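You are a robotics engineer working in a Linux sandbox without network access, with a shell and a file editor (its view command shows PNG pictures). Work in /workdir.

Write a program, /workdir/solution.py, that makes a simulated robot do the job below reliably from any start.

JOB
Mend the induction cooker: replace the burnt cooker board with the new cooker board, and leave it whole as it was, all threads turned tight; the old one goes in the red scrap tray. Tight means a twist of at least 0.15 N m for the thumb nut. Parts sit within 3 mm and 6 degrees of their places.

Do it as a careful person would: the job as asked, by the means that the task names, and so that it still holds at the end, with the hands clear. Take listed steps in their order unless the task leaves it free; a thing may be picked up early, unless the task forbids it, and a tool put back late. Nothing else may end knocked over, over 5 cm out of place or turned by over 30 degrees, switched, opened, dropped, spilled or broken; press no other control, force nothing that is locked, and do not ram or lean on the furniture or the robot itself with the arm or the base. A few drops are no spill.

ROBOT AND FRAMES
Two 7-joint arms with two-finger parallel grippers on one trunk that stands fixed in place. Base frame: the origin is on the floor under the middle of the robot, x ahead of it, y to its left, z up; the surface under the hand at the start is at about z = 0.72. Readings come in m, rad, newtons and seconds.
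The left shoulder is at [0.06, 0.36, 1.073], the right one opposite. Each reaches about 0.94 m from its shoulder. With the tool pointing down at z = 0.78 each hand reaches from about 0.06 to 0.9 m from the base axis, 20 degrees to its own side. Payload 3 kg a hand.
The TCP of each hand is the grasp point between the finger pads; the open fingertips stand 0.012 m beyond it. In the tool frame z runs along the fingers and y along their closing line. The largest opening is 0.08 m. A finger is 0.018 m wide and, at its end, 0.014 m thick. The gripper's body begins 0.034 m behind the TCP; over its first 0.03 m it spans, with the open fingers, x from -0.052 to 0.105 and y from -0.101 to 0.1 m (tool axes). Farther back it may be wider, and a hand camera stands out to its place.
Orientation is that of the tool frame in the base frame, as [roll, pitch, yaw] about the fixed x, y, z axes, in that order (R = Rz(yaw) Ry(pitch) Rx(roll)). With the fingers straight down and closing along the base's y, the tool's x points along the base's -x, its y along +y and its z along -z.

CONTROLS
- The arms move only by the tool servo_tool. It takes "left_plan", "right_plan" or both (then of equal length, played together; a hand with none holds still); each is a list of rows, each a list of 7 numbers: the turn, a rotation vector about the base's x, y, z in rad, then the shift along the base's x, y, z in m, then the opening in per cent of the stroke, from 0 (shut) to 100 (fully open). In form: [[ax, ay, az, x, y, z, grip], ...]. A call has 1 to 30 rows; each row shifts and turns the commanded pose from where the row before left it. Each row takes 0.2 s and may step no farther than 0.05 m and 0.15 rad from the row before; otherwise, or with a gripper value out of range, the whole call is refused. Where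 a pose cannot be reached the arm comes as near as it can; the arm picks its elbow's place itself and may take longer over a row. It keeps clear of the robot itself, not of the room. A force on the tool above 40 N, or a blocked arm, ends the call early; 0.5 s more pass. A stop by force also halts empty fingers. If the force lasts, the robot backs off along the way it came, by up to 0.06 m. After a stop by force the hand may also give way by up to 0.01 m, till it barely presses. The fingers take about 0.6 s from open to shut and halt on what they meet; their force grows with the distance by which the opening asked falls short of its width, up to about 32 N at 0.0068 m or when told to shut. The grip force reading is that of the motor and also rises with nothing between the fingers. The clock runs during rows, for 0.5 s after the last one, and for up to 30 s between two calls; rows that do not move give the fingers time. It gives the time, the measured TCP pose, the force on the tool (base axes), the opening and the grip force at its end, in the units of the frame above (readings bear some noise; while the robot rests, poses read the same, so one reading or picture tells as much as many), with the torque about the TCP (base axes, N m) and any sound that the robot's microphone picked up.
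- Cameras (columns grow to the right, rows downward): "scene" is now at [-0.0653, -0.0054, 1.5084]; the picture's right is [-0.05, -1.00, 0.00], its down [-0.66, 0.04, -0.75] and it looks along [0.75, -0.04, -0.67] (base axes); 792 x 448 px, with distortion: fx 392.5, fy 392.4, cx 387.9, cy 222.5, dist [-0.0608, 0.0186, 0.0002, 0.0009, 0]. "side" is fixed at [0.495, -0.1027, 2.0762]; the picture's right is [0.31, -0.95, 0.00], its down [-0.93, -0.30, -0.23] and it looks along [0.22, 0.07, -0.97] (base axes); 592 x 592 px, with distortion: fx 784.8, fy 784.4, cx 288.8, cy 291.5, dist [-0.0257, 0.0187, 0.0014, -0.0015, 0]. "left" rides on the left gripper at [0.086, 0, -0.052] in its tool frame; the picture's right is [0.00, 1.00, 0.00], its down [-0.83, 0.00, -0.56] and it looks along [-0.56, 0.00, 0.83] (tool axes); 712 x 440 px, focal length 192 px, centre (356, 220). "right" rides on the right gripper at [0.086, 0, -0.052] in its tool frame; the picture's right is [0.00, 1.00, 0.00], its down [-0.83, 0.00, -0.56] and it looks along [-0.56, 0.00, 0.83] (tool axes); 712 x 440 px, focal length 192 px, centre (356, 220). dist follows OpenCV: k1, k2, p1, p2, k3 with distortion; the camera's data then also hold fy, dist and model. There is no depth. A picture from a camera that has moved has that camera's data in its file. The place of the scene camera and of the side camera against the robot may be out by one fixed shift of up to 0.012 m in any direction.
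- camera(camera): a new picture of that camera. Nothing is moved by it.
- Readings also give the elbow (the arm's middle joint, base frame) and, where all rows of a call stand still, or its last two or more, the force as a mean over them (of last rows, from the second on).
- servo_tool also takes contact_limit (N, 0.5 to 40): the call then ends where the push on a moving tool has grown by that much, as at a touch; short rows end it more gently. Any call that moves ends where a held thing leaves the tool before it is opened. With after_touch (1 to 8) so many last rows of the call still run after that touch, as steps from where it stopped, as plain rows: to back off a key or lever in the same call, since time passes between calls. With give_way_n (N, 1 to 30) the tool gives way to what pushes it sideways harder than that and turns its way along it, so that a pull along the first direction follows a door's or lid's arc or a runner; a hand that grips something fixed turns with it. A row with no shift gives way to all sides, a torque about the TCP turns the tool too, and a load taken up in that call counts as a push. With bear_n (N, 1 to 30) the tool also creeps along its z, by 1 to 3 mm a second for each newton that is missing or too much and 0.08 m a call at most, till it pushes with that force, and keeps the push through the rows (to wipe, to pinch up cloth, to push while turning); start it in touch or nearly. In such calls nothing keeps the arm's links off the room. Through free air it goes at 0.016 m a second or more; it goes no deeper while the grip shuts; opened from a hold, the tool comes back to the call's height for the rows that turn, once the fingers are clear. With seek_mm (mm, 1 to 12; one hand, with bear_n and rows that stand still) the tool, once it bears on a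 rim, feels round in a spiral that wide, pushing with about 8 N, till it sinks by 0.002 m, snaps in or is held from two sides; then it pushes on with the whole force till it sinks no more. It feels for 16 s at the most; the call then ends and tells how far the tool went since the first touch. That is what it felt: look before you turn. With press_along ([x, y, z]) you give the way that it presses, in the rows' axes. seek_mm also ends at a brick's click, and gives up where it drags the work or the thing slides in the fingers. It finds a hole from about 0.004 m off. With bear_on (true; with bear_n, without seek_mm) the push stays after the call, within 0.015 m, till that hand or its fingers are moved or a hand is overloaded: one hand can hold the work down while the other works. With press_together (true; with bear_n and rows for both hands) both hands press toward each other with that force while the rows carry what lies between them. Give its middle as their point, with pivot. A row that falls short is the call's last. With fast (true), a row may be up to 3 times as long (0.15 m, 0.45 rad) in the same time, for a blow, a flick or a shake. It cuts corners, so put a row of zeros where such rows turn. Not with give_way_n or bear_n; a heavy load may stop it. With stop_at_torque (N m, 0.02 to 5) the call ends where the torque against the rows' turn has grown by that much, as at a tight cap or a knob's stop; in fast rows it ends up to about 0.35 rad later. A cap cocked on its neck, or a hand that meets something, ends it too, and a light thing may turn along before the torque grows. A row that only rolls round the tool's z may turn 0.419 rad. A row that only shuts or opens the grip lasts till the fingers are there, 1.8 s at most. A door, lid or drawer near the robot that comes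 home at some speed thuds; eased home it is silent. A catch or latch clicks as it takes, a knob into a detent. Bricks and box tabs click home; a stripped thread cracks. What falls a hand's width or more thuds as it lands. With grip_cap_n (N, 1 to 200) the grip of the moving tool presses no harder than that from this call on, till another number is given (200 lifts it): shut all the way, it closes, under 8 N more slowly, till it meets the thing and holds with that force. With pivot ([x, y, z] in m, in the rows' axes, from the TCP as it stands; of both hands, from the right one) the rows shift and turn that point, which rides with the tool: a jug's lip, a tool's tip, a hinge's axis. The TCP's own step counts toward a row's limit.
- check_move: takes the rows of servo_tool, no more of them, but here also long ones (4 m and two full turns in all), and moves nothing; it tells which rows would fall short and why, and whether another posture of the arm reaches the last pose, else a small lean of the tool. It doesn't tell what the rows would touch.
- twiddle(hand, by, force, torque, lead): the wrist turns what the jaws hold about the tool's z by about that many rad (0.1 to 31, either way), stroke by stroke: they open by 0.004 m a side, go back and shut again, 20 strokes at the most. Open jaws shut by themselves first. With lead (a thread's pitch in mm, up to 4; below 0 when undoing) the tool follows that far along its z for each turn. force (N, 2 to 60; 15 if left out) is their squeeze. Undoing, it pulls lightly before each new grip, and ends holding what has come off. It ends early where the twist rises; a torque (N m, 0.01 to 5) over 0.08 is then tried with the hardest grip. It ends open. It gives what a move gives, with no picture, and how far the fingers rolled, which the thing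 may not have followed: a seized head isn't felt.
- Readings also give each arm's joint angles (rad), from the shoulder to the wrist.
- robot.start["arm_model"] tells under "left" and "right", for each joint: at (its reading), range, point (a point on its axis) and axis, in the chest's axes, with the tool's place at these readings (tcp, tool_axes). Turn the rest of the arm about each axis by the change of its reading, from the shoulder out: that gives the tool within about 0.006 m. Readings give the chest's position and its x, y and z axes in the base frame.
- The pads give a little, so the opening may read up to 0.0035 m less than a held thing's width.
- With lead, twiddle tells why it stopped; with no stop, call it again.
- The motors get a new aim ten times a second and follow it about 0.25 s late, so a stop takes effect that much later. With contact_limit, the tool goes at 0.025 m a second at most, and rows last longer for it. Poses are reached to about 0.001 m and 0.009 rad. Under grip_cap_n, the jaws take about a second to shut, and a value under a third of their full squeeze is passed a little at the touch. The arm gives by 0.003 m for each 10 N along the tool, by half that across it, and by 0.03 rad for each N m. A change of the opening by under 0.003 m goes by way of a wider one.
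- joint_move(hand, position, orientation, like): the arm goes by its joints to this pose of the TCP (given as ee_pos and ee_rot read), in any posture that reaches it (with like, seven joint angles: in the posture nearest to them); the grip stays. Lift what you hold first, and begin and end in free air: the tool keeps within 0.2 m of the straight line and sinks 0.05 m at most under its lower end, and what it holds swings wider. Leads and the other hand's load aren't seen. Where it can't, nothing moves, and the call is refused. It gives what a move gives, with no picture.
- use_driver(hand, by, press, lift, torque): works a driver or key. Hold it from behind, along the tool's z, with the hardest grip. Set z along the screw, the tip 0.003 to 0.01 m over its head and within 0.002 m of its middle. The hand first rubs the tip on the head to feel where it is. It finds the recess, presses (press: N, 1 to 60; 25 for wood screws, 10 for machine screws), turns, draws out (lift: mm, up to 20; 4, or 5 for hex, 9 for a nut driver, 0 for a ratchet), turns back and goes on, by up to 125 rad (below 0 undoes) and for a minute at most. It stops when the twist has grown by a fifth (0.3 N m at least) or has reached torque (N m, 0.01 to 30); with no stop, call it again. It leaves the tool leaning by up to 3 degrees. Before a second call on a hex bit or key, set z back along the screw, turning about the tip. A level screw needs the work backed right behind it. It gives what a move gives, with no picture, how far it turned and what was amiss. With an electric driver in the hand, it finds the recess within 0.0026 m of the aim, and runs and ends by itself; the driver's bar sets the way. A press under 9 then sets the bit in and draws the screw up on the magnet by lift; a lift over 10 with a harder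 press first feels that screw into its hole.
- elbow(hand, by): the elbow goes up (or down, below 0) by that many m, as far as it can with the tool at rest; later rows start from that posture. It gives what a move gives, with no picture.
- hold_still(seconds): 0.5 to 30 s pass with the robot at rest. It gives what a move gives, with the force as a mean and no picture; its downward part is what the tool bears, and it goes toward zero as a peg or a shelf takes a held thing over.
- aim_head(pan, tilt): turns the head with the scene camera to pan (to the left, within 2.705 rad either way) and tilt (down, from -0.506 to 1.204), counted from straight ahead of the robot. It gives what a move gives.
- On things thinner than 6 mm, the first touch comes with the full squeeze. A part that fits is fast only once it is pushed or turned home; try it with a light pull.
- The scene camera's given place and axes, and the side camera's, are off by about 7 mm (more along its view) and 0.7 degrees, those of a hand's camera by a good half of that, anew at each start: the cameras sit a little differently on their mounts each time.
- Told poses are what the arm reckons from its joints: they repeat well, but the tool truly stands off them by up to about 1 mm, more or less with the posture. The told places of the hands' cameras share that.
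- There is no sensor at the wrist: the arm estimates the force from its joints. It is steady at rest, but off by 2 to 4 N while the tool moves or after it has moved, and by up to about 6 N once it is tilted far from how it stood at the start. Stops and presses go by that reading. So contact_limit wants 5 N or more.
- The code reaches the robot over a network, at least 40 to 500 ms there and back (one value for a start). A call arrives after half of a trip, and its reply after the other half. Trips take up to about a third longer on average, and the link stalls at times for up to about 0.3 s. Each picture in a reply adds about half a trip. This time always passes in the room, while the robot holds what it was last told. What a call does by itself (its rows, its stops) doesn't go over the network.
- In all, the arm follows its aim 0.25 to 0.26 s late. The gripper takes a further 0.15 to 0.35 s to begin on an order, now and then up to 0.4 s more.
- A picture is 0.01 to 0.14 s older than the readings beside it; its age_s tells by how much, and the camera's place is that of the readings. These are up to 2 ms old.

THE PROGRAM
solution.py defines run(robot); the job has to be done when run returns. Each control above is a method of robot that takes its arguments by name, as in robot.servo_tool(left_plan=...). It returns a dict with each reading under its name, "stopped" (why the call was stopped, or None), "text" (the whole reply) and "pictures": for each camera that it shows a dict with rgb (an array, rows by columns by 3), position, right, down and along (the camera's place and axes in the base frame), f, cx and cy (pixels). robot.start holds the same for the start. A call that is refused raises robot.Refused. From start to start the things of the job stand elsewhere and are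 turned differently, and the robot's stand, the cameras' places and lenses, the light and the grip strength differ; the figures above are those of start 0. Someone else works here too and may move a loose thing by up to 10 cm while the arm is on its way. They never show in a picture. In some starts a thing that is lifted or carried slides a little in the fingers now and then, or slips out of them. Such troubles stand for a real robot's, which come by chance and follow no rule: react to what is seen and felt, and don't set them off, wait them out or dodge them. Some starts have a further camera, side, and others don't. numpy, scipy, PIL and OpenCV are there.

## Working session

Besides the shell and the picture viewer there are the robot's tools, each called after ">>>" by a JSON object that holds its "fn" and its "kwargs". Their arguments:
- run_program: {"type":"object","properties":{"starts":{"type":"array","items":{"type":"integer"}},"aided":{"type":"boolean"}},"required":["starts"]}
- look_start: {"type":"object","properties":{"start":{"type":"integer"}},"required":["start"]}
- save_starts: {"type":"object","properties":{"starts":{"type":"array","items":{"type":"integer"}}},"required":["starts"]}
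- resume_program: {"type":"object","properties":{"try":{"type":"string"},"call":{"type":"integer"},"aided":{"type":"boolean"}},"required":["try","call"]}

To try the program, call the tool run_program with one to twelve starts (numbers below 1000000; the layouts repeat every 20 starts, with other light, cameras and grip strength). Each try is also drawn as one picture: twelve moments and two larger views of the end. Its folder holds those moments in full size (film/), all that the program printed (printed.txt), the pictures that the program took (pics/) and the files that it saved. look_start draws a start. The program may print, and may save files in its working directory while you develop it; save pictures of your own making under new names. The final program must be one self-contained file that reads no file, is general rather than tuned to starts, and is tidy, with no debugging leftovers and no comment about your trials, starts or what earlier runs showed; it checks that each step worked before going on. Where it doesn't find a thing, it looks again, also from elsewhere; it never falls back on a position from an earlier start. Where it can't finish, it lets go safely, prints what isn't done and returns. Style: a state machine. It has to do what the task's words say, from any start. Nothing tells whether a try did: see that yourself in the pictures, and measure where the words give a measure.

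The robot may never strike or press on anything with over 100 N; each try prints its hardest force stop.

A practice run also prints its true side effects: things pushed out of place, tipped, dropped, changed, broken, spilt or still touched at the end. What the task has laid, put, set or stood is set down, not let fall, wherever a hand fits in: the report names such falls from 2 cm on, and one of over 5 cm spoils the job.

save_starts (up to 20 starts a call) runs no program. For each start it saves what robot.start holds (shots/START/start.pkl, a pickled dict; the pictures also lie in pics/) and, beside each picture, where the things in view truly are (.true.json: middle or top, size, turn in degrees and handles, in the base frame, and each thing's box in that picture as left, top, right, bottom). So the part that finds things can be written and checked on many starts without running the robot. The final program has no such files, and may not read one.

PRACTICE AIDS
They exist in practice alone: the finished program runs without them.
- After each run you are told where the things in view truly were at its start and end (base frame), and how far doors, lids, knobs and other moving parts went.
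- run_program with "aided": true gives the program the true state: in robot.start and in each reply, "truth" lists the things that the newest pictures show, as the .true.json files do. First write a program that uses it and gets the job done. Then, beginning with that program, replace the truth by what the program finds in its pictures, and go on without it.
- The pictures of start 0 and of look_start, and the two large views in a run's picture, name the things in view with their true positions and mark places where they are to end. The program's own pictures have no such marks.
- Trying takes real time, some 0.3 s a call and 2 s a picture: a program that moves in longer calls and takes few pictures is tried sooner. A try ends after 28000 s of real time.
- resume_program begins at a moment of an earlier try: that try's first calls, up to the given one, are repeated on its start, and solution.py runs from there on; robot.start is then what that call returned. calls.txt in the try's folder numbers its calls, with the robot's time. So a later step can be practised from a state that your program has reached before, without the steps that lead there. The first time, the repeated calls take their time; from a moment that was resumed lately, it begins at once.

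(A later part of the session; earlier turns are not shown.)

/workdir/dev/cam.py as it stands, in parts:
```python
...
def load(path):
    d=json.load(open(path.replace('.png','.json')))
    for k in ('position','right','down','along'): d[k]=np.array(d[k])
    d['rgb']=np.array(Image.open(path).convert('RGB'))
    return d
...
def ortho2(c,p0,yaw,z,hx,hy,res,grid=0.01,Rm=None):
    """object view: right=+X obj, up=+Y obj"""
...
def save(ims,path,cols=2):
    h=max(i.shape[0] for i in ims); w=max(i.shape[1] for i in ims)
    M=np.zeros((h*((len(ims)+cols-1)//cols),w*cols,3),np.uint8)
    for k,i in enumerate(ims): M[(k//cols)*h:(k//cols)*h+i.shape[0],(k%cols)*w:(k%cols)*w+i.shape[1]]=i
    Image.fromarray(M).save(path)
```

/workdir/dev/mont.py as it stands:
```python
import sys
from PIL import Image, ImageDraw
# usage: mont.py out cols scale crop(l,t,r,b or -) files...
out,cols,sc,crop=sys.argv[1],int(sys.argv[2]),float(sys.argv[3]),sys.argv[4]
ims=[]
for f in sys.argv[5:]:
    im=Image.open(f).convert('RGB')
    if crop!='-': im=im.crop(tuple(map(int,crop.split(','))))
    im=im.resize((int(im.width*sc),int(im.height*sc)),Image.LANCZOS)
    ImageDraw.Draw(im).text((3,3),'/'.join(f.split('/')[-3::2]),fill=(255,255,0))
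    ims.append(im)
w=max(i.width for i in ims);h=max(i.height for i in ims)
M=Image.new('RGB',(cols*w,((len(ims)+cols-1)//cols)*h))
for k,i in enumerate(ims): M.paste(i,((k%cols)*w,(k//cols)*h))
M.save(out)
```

```bash
cd /workdir; cat dev/e6.py; echo ------; cat dev/e9.py
```

```text
def survey(A,c,tag):
    for yaw,dz,off in [(0,0.13,0.03),(1.3,0.11,0.03),(-1.0,0.11,0.03),(0,0.09,-0.02)]:
        yaw*=-A.side
        p=np.array([c[0],c[1],0.72+dz])-tool(yaw)[:,0]*off
        A.go(p,yaw); r=A.cam()
    return r
def unscrew(H,n):
    mid=H.az(n)-H.side*0.6
    H.go([n[0],n[1],0.83],mid-2.0,grip=38); H.go([n[0],n[1],0.795]); H.cam()
    H.go([n[0],n[1],0.779],step=0.004); H.cam()
    for k in range(14):
        H.grip=0
        rows=[[0]*6+[0]]+H.rows(yaw=mid+2.0,turn=0.41)
        z=H.p[2]
        H.play(rows+H.rows(H.cp+[0,0,0.0026],n=2)); dz=H.p[2]-z
        if k>=7: H.show('pull %d %.4f'%(k,dz))
        if k>=8 and dz>0.0018: break
        H.play(H.rows(H.cp-[0,0,0.002])+H.rows(grip=36)+H.rows(yaw=mid-2.0,turn=0.41))
    H.cam()
    H.up(0.012,step=0.002,contact_limit=6); H.show('lifted'); truth(H.cam(),['thumb nut']); H.up(0.01)
def setdown(H,xy,yaw,z):
    H.go([xy[0],xy[1],H.cp[2]],yaw); H.go([xy[0],xy[1],z+0.006],step=0.02); H.cam()
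    H.up(-0.012,step=0.0007,contact_limit=5); H.show('set')
def run(robot):
    rig=Rig(robot); L = Arm(rig,'left'); A = Arm(rig,'right')
    HL=[0.5,0.38,0.95]; HR=[0.5,-0.38,0.95]
    L.go(HL,0)
    A.go([0.6115,0.01,0.80],np.pi/2,grip=25)
    A.go([0.6115,0.01,0.762]); A.go([0.6115,0.01,0.754],step=0.001,contact_limit=8); A.jaws(0)
    A.go(A.cp+[-0.08,0,0],step=0.004); A.go(A.cp+[0.003,0,0])
    A.jaws(25); A.up(0.08); r=A.cam()
    c=things(r,'opened induction cooker')[0]['centre']
    nuts=sorted([t['centre'] for t in things(r,'thumb nut')],key=lambda p:p[1]); print(nuts)
    for H,n,spot in [(A,nuts[0],[0.56,-0.24]),(A,nuts[1],[0.56,-0.31]),(L,nuts[2],[0.56,0.48])]:
        if H is L:
            A.up(0.05); A.go(HR,0); L.go([0.65,0.1,0.9])
        unscrew(H,n)
        setdown(H,spot,0,0.735)
        H.jaws(45); H.cam(); H.up(0.02); truth(H.cam(),['thumb nut']); H.up(0.06); H.cam()
    r=survey(L,c,'no nuts'); k=things(r,'heating coil')[0]; truth(r)
    ck=np.array(k['centre'])
    L.go([ck[0]-0.002,ck[1],0.80],0,grip=50); L.cam(); L.up(-0.021,step=0.002,contact_limit=8); L.cam(); L.jaws(0); L.show('coil grip'); L.cam()
    L.up(0.015,step=0.002); L.show('coil up'); truth(L.cam(),['heating coil']); L.up(0.015); L.cam()
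    setdown(L,[0.60,0.29],0,0.741); L.jaws(60); L.cam(); L.up(0.04); truth(L.cam(),['heating coil']); L.up(0.04); L.cam()
    r=survey(L,c,'no coil'); b=things(r,'burnt cooker board')[0]; truth(r)
    th=math.radians(b['yaw']); bc=b['centre']
    L.go([bc[0],bc[1],0.80],th,grip=70); L.cam(); L.go([bc[0],bc[1],0.77]); L.cam();L.go([bc[0],bc[1],0.750],step=0.002,contact_limit=8); L.show(); L.cam(); L.jaws(0); L.show('board grip'); L.cam()
    L.up(0.015,step=0.002); L.show('board up'); truth(L.cam(),['burnt cooker board']); L.up(0.045); L.cam()
    setdown(L,[0.83,0.288],math.radians(-92),0.744); L.jaws(70); L.cam(); L.up(0.08); truth(L.cam(),['burnt cooker board'])
    survey(L,c,'empty'); L.go(HL,0)
    A.go([0.6,-0.1,0.9]); r=survey(A,c,'empty'); truth(r)
    survey(A,[0.74,0.01],'empty')
------
def run(robot):
    rig=Rig(robot); rig.call('hold_still',seconds=0.5); L = Arm(rig,'left'); A = Arm(rig,'right')
    HL=[0.5,0.38,0.95]; HR=[0.5,-0.38,0.95]
    A.go(HR,0)
    L.go([0.599,0.289,0.80],0,grip=55); L.go([0.599,0.289,0.77]); L.go([0.599,0.289,0.751],step=0.002,contact_limit=8); L.jaws(0); L.show('coil grip'); truth(L.cam(),['heating coil'])
    L.up(0.06); L.show('coil up'); truth(L.cam(),['heating coil'])
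    L.go(L.cp,0.012,lean=[0,math.radians(6),0]); r=L.cam(); truth(r,['heating coil']); k=things(r,'heating coil')[0]['centre']
    d=np.array([0.680,0.009,0])-np.array([k[0],k[1],0]); ln=L.cl.copy()
    L.go(L.cp+d,lean=ln); r=L.cam(); truth(r,['heating coil']); k=things(r,'heating coil')[0]['centre']
    L.go(L.cp+[0.680-k[0],0.009-k[1],0.785-k[2]],lean=ln,step=0.01); L.show('over'); truth(L.cam(),['heating coil'])
    L.up(-0.02,lean=ln,step=0.0007,contact_limit=6); L.show('coil seated'); truth(L.cam(),['heating coil','opened induction cooker'])
    L.jaws(60); L.up(0.05); truth(L.cam(),['heating coil','opened induction cooker']); L.go(HL,0)
    for H,src,dst,mode in [(A,[0.559,-0.24],[0.7302,-0.0702],'own'),(A,[0.561,-0.31],[0.586,0.0093],'tw')]:
        H.sync(); H.go(src+[0.80],0,grip=45); H.go(src+[0.736],step=0.02); H.jaws(0)
        H.up(0.07); mid=H.az(dst)-H.side*0.6
        H.go(dst+[0.805],mid+2.0); H.settle(dst+[0.793],mid+2.0)
        H.up(-0.012,step=0.0006,contact_limit=5); H.show('on stud'); z0=H.p[2]
        def last(): 
            t=min(things(H.cam(),'thumb nut'),key=lambda t:abs(t['centre'][0]-dst[0])+abs(t['centre'][1]-dst[1])); return '%s %s'%(t['centre'],t['yaw'])
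        for k in range(13 if mode=='own' else 8):
            H.grip=0
            rows=[[0]*6+[0]]+H.rows(H.cp-[0,0,0.0006],yaw=mid-2.0,turn=0.41 if k<8 else 0.15)
            r=H.play(rows,stop_at_torque=0.3); H.show('stroke %d %s'%(k,last() if k<1 or k>6 else ''))
            if r['stopped']: break
            H.sync(); H.play(H.rows(grip=36)+H.rows(dst+[max(0.7815,z0-0.00064*(k+1))],yaw=mid+2.0,turn=0.41)); H.sync()
        if mode=='tw':
            r=rig.call('twiddle',hand=H.hand,by=14,force=20,torque=0.3,lead=0.3); print(extra(r)); H.show('tw '+last()); H.sync()
            H.jaws(40); H.go(dst+[0.7815],mid+1); H.jaws(0)
        rig.call('hold_still',seconds=0.5); H.show('rest')
        for d in [-0.04]*5+[-0.3]+[0.04]*6:
            H.go(yaw=H.cy+d,turn=0.02); H.show('turn %.2f %s'%(d,last()))
        H.jaws(40); H.show('open'); H.up(0.03); truth(H.cam(),['opened induction cooker']); H.go(yaw=0)
```

View /workdir/start0/pics/000_scene.png

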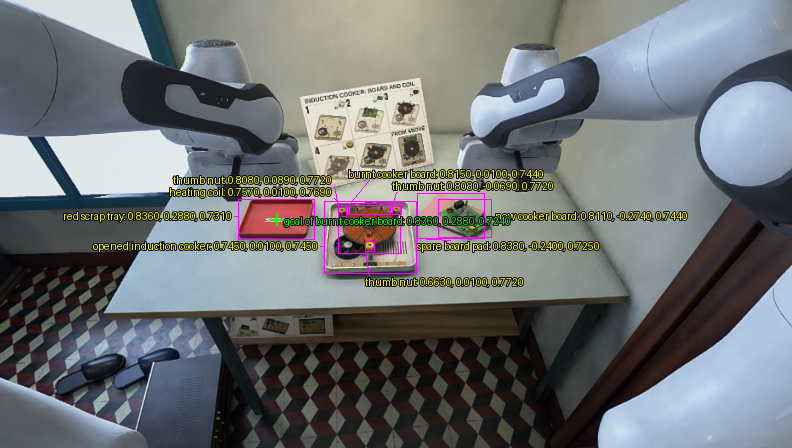

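```bash
cd /workdir; ls runs/007_start0/pics | grep png | tr '\n' ' '; ls shots/1 shots/1/pics; cat shots/1/pics/000_scene.true.json | head -c 3000; python dev/mont.py dev/a.png 2 1 - runs/007_start0/pics/{165,167,170,172}_left.png
```

```text
000_left.png 000_right.png 000_scene.png 000_side.png 012_right.png 016_right.png 018_right.png 048_right.png 050_right.png 055_right.png 059_right.png 061_right.png 063_right.png 067_right.png 069_right.png 099_right.png 101_right.png 106_right.png 109_right.png 111_right.png 113_right.png 120_left.png 122_left.png 147_left.png 149_left.png 154_left.png 157_left.png 159_left.png 161_left.png 163_left.png 165_left.png 168_left.png 170_left.png 172_left.png 174_left.png 176_left.png 178_left.png 180_left.png 183_left.png 187_left.png 189_left.png 191_left.png 193_left.png 195_left.png 197_left.png 199_left.png 202_left.png 204_left.png 206_left.png 208_left.png 210_left.png 212_left.png 215_left.png 219_left.png 221_left.png 223_left.png 225_left.png 227_left.png 229_left.png 234_right.png 236_right.png 238_right.png 240_right.png 242_right.png 244_right.png 246_right.png 249_right.png shots/1:
pics
start.pkl

shots/1/pics:
000_left.json
000_left.png
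000_left.true.json
000_right.json
000_right.png
000_right.true.json
000_scene.json
000_scene.png
000_scene.true.json
000_side.json
000_side.png
000_side.true.json
{"time_s": 0.0, "things": [{"name": "new cooker board", "centre": [0.671, -0.246, 0.741], "size": [0.13, 0.1, 0.028], "yaw": -165.0, "tilt": 5, "foot_top_z": [0.72, 0.761], "box": [456, 220, 503, 260]}, {"name": "heating coil", "centre": [0.757, 0.01, 0.769], "size": [0.18, 0.209, 0.021], "yaw": -90.0, "tilt": 0, "foot_top_z": [0.758, 0.779], "box": [369, 190, 424, 235]}, {"name": "thumb nut", "centre": [0.808, -0.069, 0.772], "size": [0.022, 0.021, 0.014], "yaw": -90.0, "tilt": 0, "foot_top_z": [0.764, 0.779], "box": [417, 195, 424, 202]}, {"name": "thumb nut", "centre": [0.808, 0.089, 0.772], "size": [0.022, 0.021, 0.014], "yaw": -90.0, "tilt": 0, "foot_top_z": [0.764, 0.779], "box": [368, 193, 376, 200]}, {"name": "thumb nut", "centre": [0.663, 0.01, 0.772], "size": [0.022, 0.021, 0.014], "yaw": -90.0, "tilt": 0, "foot_top_z": [0.764, 0.779], "box": [390, 225, 399, 233]}, {"name": "burnt cooker board", "centre": [0.815, 0.01, 0.744], "size": [0.13, 0.1, 0.028], "yaw": -90.0, "tilt": 0, "foot_top_z": [0.73, 0.758], "box": [378, 193, 415, 201]}, {"name": "scrap", "top": [0.814, 0.326, 0.724], "size": [0.194, 0.154], "yaw": -59.0}, {"name": "opened induction cooker", "centre": [0.745, 0.01, 0.745], "size": [0.24, 0.27, 0.051], "yaw": -90.0, "tilt": 0, "foot_top_z": [0.72, 0.771], "box": [354, 189, 435, 252]}, {"name": "spare board pad", "centre": [0.771, -0.232, 0.725], "size": [0.164, 0.134, 0.01], "yaw": -88.0, "tilt": 0, "foot_top_z": [0.72, 0.73], "box": [443, 204, 499, 234]}, {"name": "red scrap tray", "centre": [0.814, 0.326, 0.731], "size": [0.2, 0.16, 0.022], "yaw": -59.0, "tilt": 0, "foot_top_z": [0.72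, 0.742], "box": [271, 201, 338, 228]}]}Traceback (most recent call last):
  File "/workdir/dev/mont.py", line 7, in <module>
    im=Image.open(f).convert('RGB')
       ~~~~~~~~~~^^^
    fp = builtins.open(filename, "rb")
FileNotFoundError: [Errno 2] No such file or directory: 'runs/007_start0/pics/167_left.png'
```

```bash
cd /workdir; python dev/mont.py dev/a.png 2 1 - runs/007_start0/pics/{165,168,170,172,191,193}_left.png
```

```text
(no output)
```

View /workdir/dev/a.png

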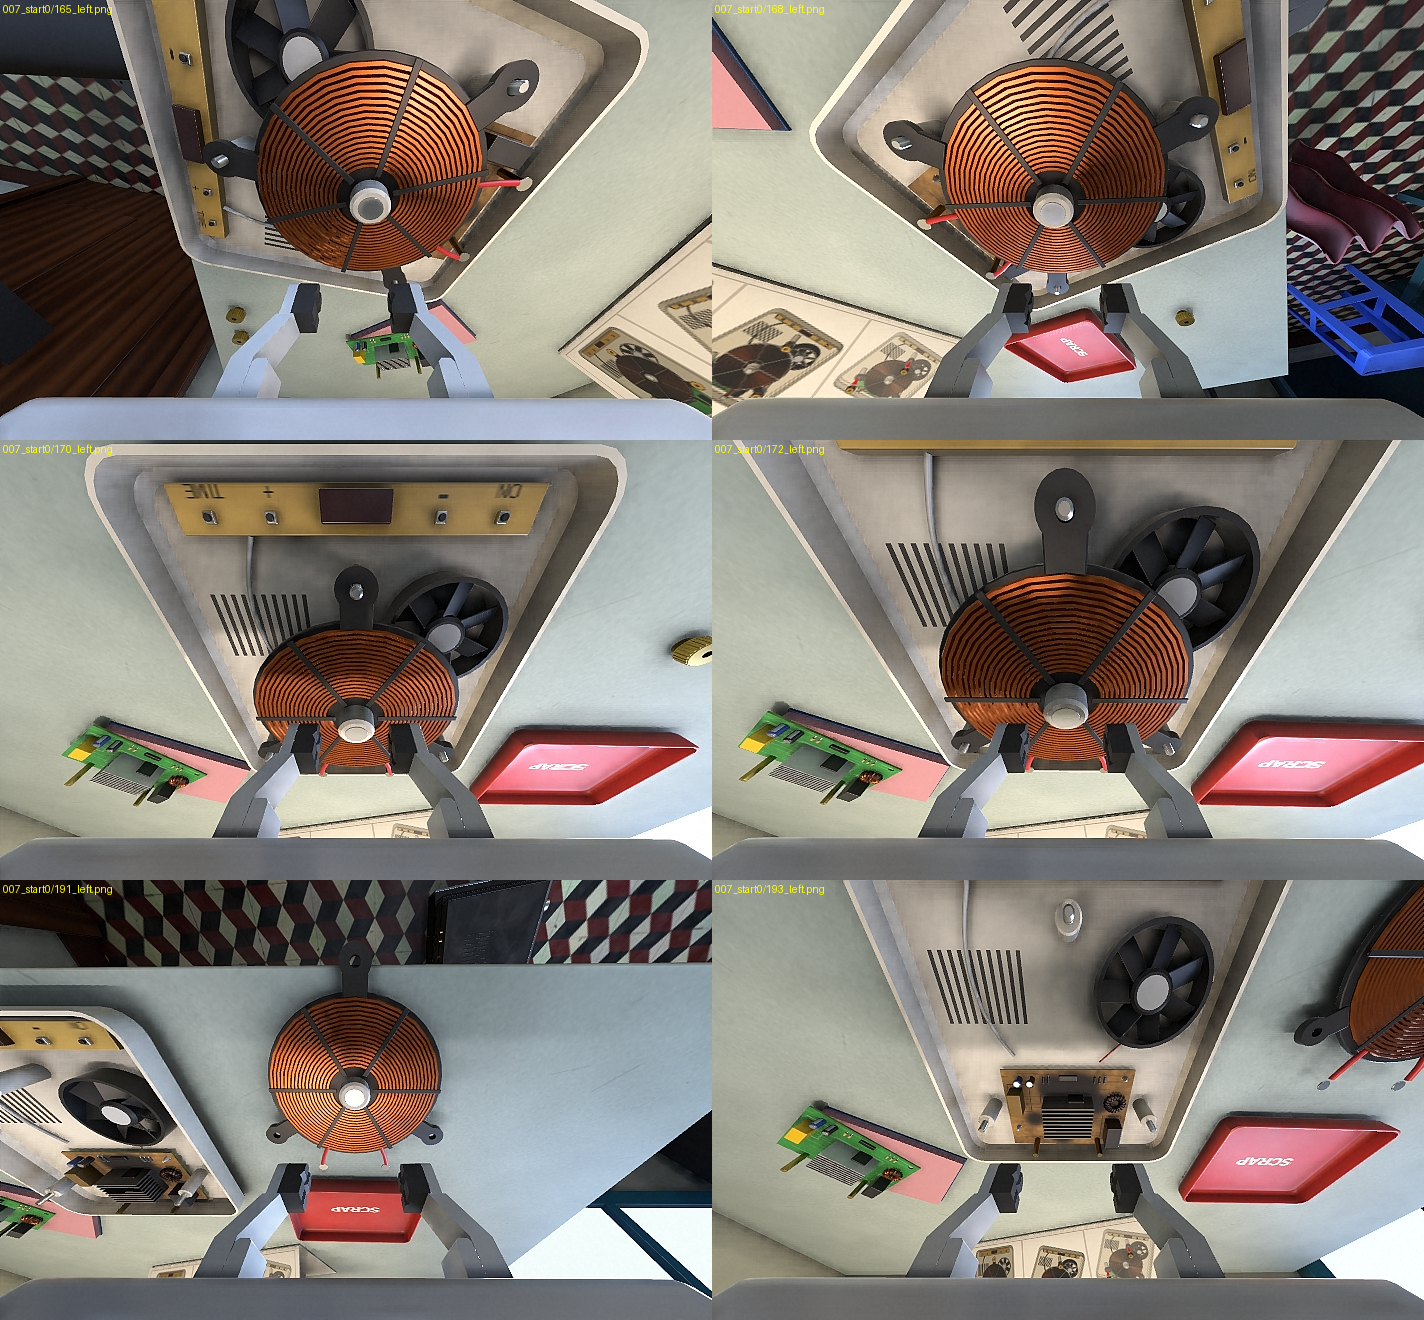

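```bash
cd /workdir; python dev/mont.py dev/a.png 4 0.95 200,110,600,330 $(for i in $(seq 0 19); do echo shots/$i/pics/000_scene.png; done); python dev/mont.py dev/b.png 4 0.55 - $(for i in $(seq 0 19); do echo shots/$i/pics/000_right.png; done)
```

```text
(no output)
```

View /workdir/dev/a.png

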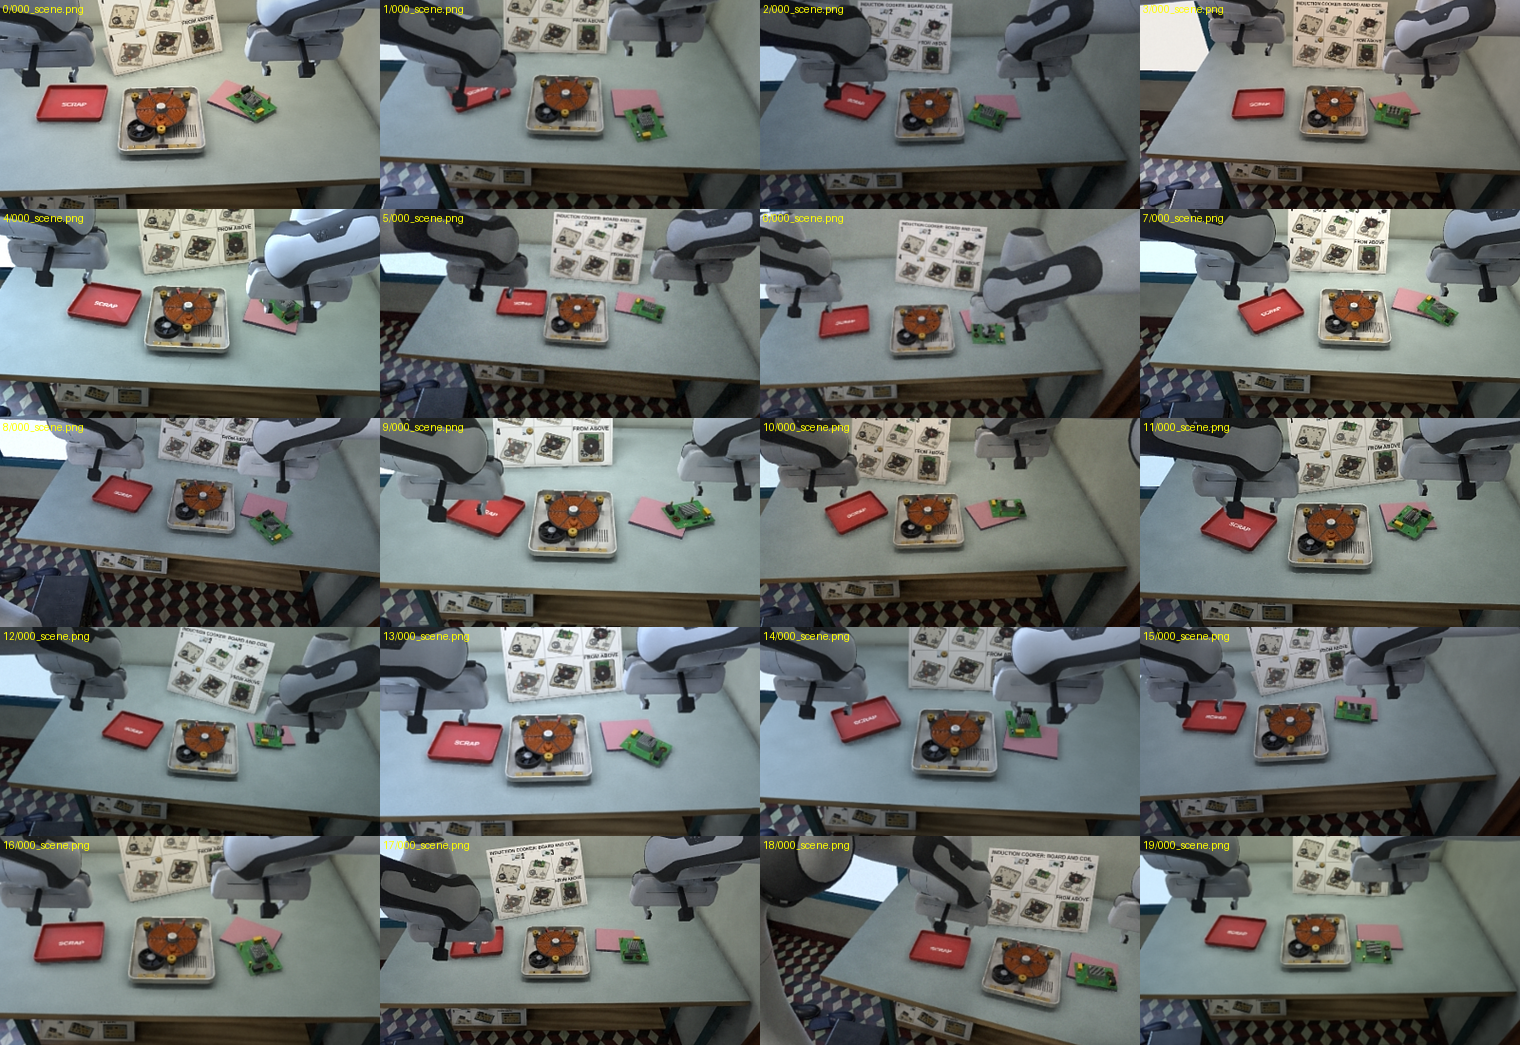

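View /workdir/dev/b.png

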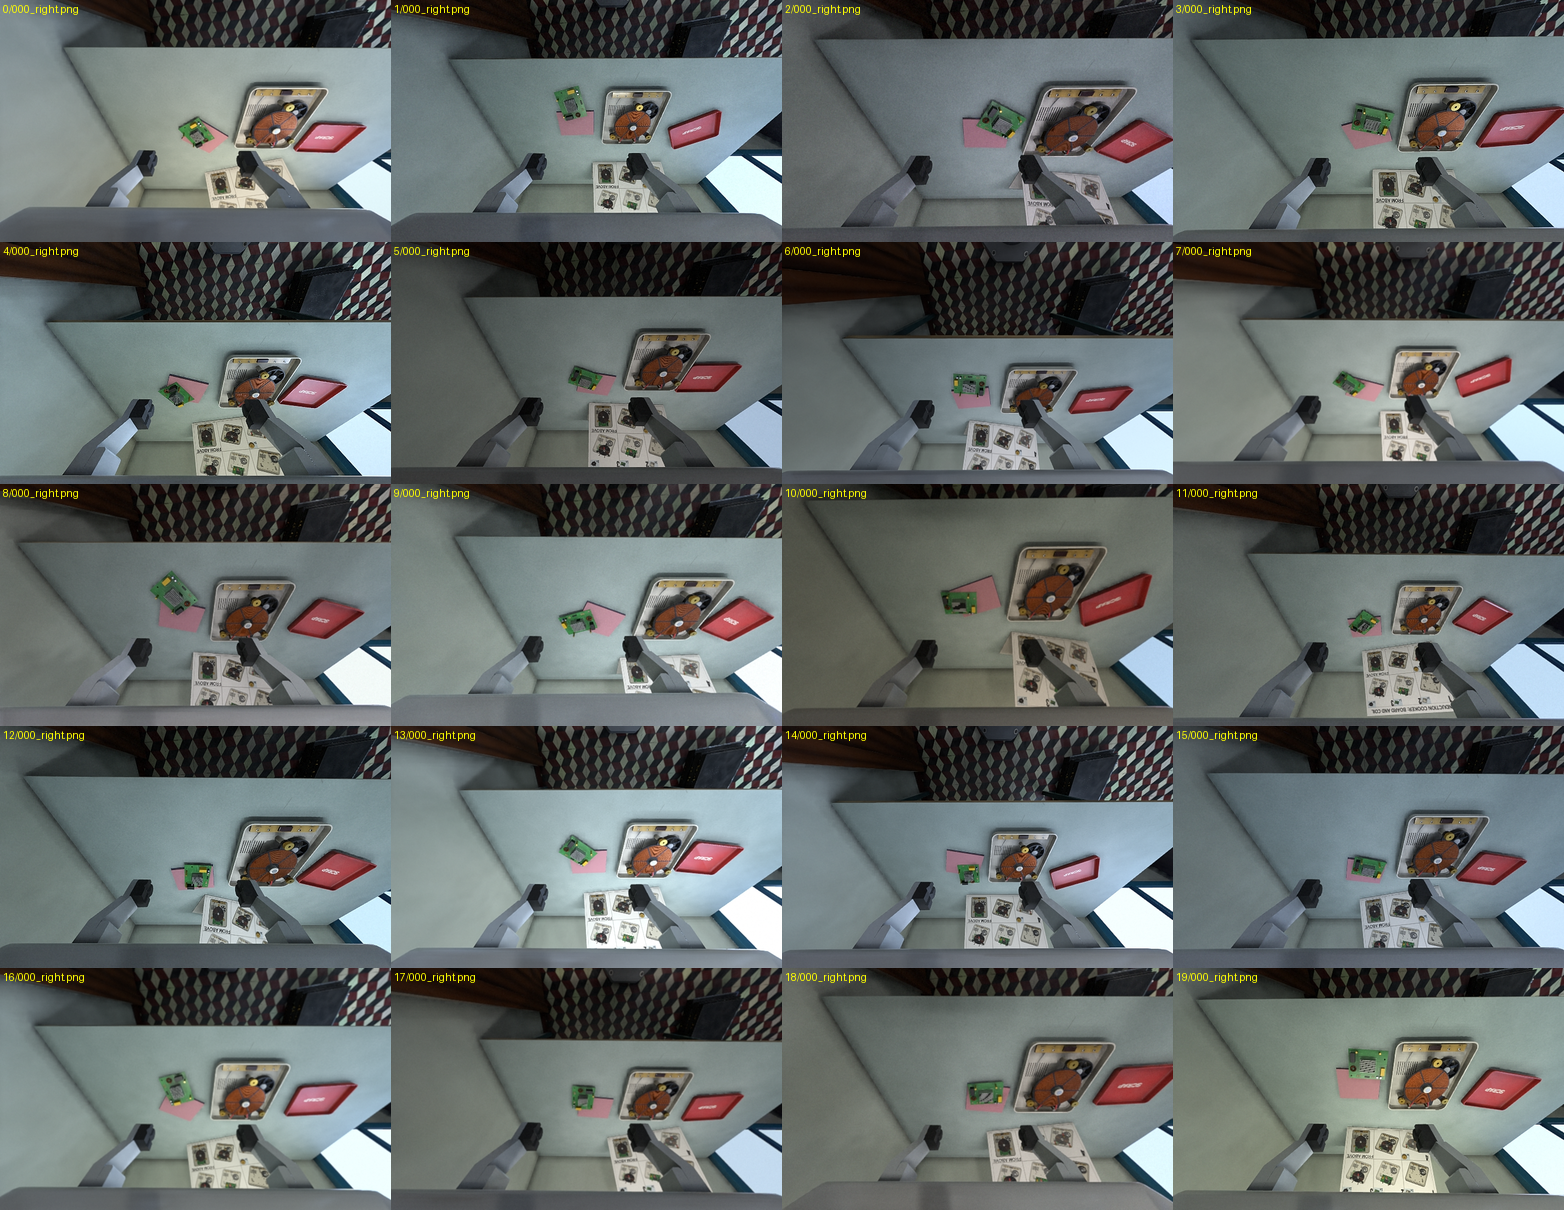

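```bash
cd /workdir; python dev/mont.py dev/a.png 3 2.4 250,220,470,390 runs/007_start0/pics/{016,018,048,050,055,059,061,067}_right.png runs/007_start0/pics/{120,149,157,159}_left.png
```

```text
(no output)
```

View /workdir/dev/a.png

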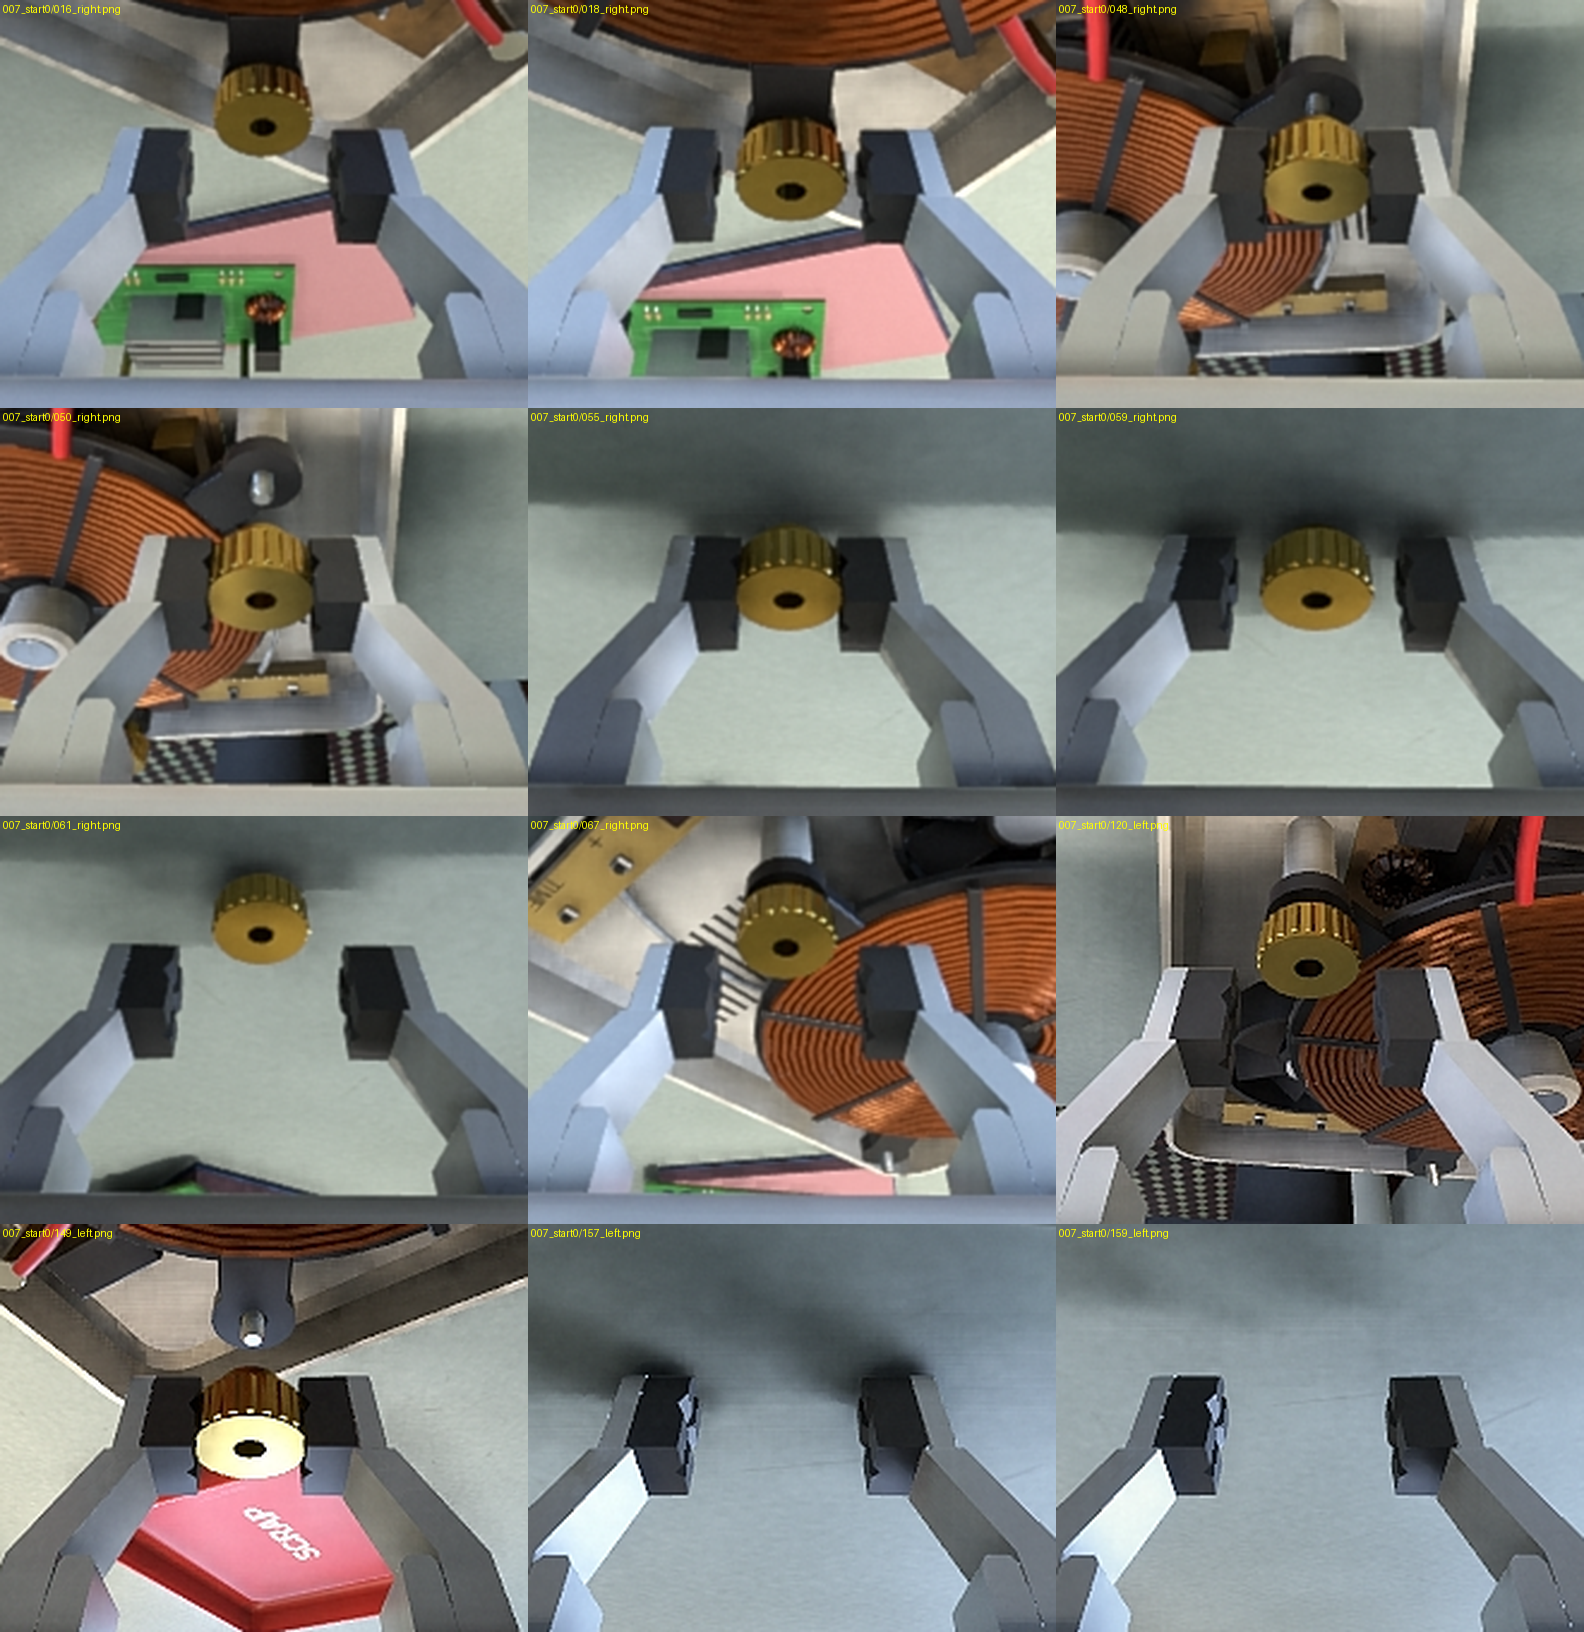

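```bash
cd /workdir; ls runs/008_start0/pics runs/010_start0/pics | grep png | tr '\n' ' '; python dev/mont.py dev/a.png 2 1.05 - runs/007_start0/pics/{174,178,183,199,208,210}_left.png
```

```text
250_right.png 253_right.png 255_right.png 258_right.png 260_right.png 262_right.png 264_right.png 267_right.png 270_right.png 272_right.png 274_right.png 276_right.png 279_left.png 281_left.png 284_left.png 286_left.png 251_right.png 258_left.png 260_left.png 262_left.png 264_left.png 266_left.png 269_left.png 272_left.png 283_right.png 299_right.png 303_right.png 306_right.png 309_right.png 311_right.png 313_right.png 315_right.png 317_right.png 319_right.png 321_right.png 323_right.png 326_right.png 328_right.png 330_right.png 332_right.png 335_right.png 347_right.png 363_right.png 367_right.png 373_right.png 375_right.png 377_right.png 379_right.png 381_right.png 383_right.png 385_right.png 387_right.png 389_right.png 391_right.png 393_right.png 395_right.png 398_right.png 
```

View /workdir/dev/a.png

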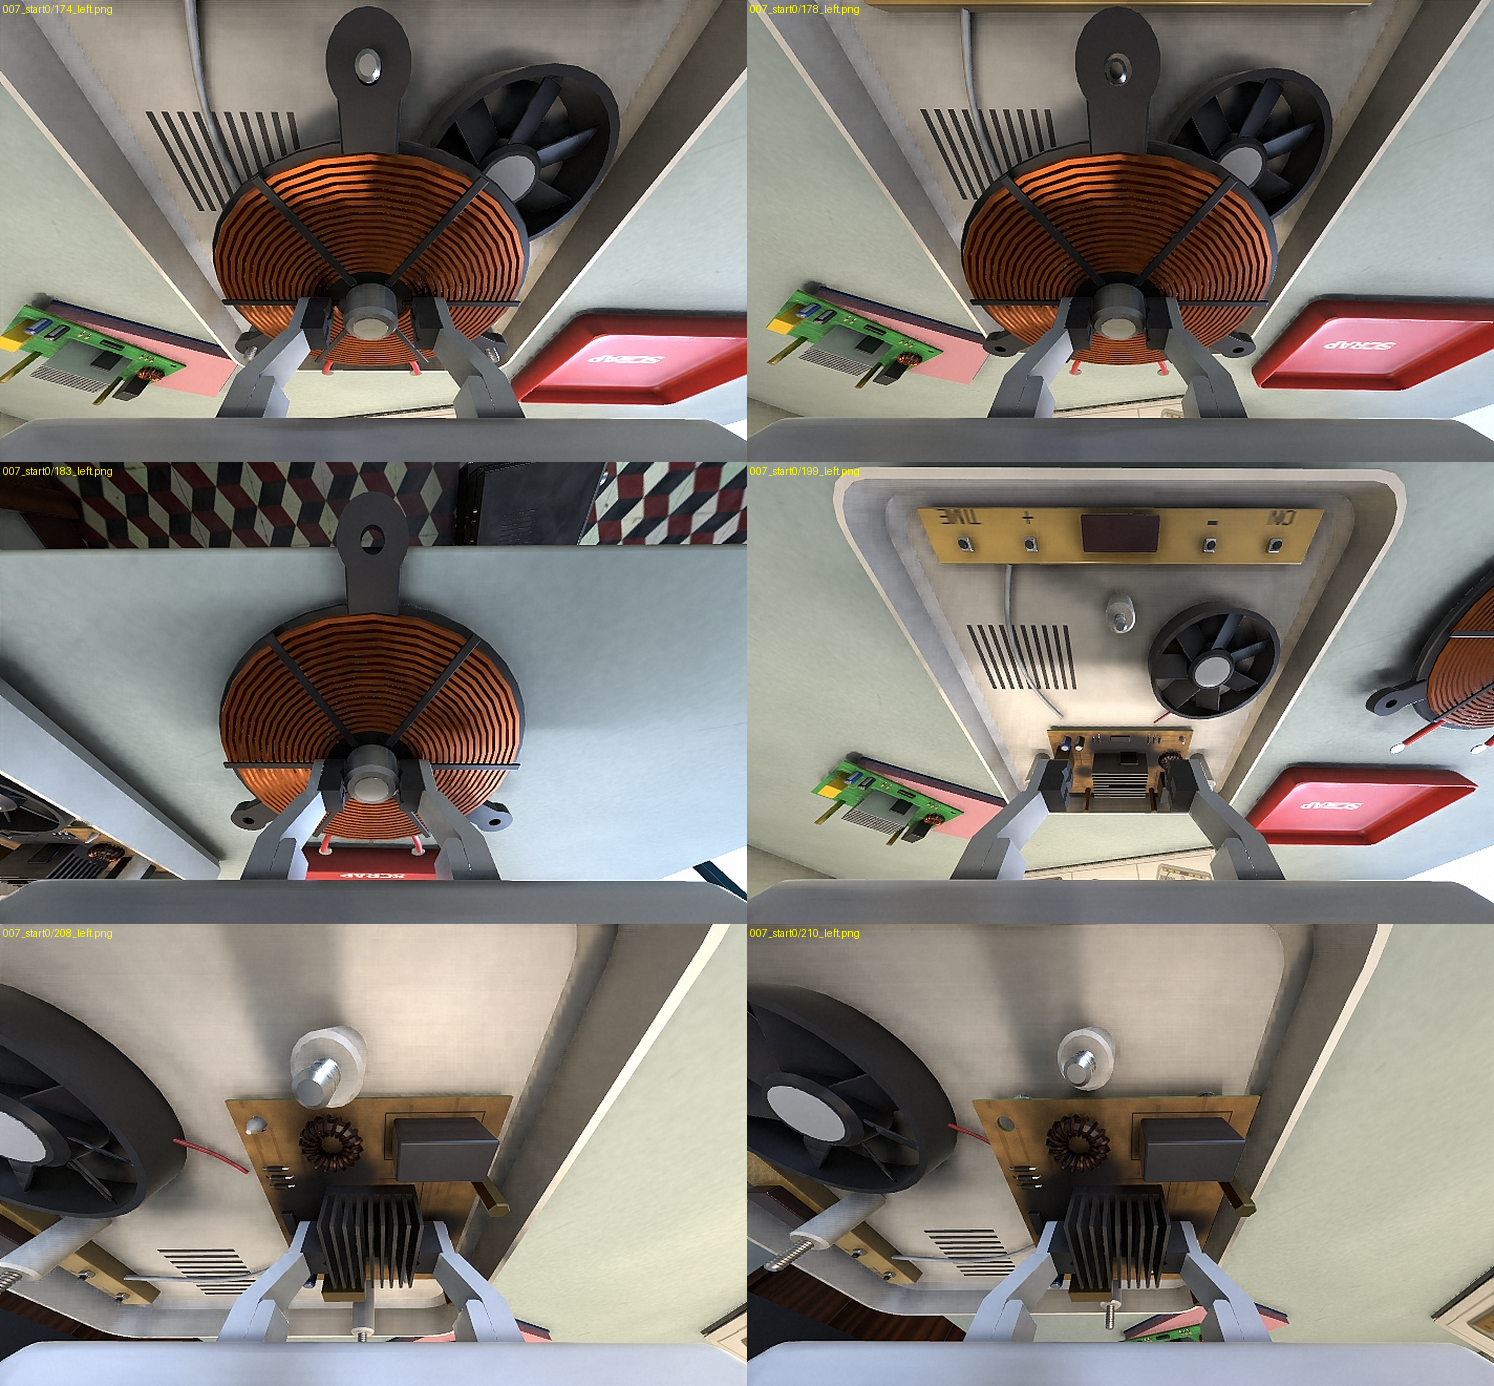

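```bash
cd /workdir; cat > dev/t.py <<'E'
import sys; sys.path.insert(0,'dev')
from cam import *
import glob
for f in sorted(glob.glob('runs/007_start0/pics/2[2-4]*.png')):
    c=load(f); print(f[-14:],c['position'].round(3),c['along'].round(2))
print(json.load(open('runs/007_start0/pics/225_left.json')))
c=load('runs/007_start0/pics/227_left.png'); d=load('runs/007_start0/pics/223_left.png')
save([ortho2(c,(0.668,0.009),np.radians(-90.3),0.723,0.13,0.145,0.00036),ortho2(d,(0.668,0.009),np.radians(-90.3),0.723,0.13,0.145,0.00036)],'dev/a.png')
E
python dev/t.py
```

```text
s/221_left.png [0.832 0.374 0.876] [-0.02 -0.56 -0.83]
s/223_left.png [0.611 0.009 0.902] [ 0.56 -0.01 -0.83]
s/225_left.png [0.653 0.063 0.881] [ 0.15 -0.54 -0.83]
s/227_left.png [ 0.636 -0.039  0.882] [ 0.31  0.47 -0.83]
s/229_left.png [0.56  0.009 0.861] [ 0.56 -0.   -0.83]
/234_right.png [0.611 0.007 0.902] [ 0.56  0.   -0.83]
/236_right.png [ 0.652 -0.047  0.882] [ 0.15  0.54 -0.83]
/238_right.png [0.636 0.054 0.882] [ 0.31 -0.47 -0.83]
/240_right.png [0.562 0.008 0.862] [ 0.56  0.   -0.83]
/242_right.png [0.683 0.01  0.902] [ 0.56  0.   -0.83]
/244_right.png [ 0.726 -0.044  0.881] [ 0.15  0.54 -0.83]
/246_right.png [0.709 0.056 0.882] [ 0.31 -0.47 -0.83]
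/249_right.png [0.634 0.01  0.862] [ 0.56  0.01 -0.83]
{'position': [0.6527, 0.0628, 0.8814], 'right': [0.9659, 0.2585, 0.0048], 'down': [0.2111, -0.799, 0.563], 'along': [0.1494, -0.5429, -0.8264], 'f': 191.6, 'cx': 356.0, 'cy': 220.0, 'age_s': 0.016}
```

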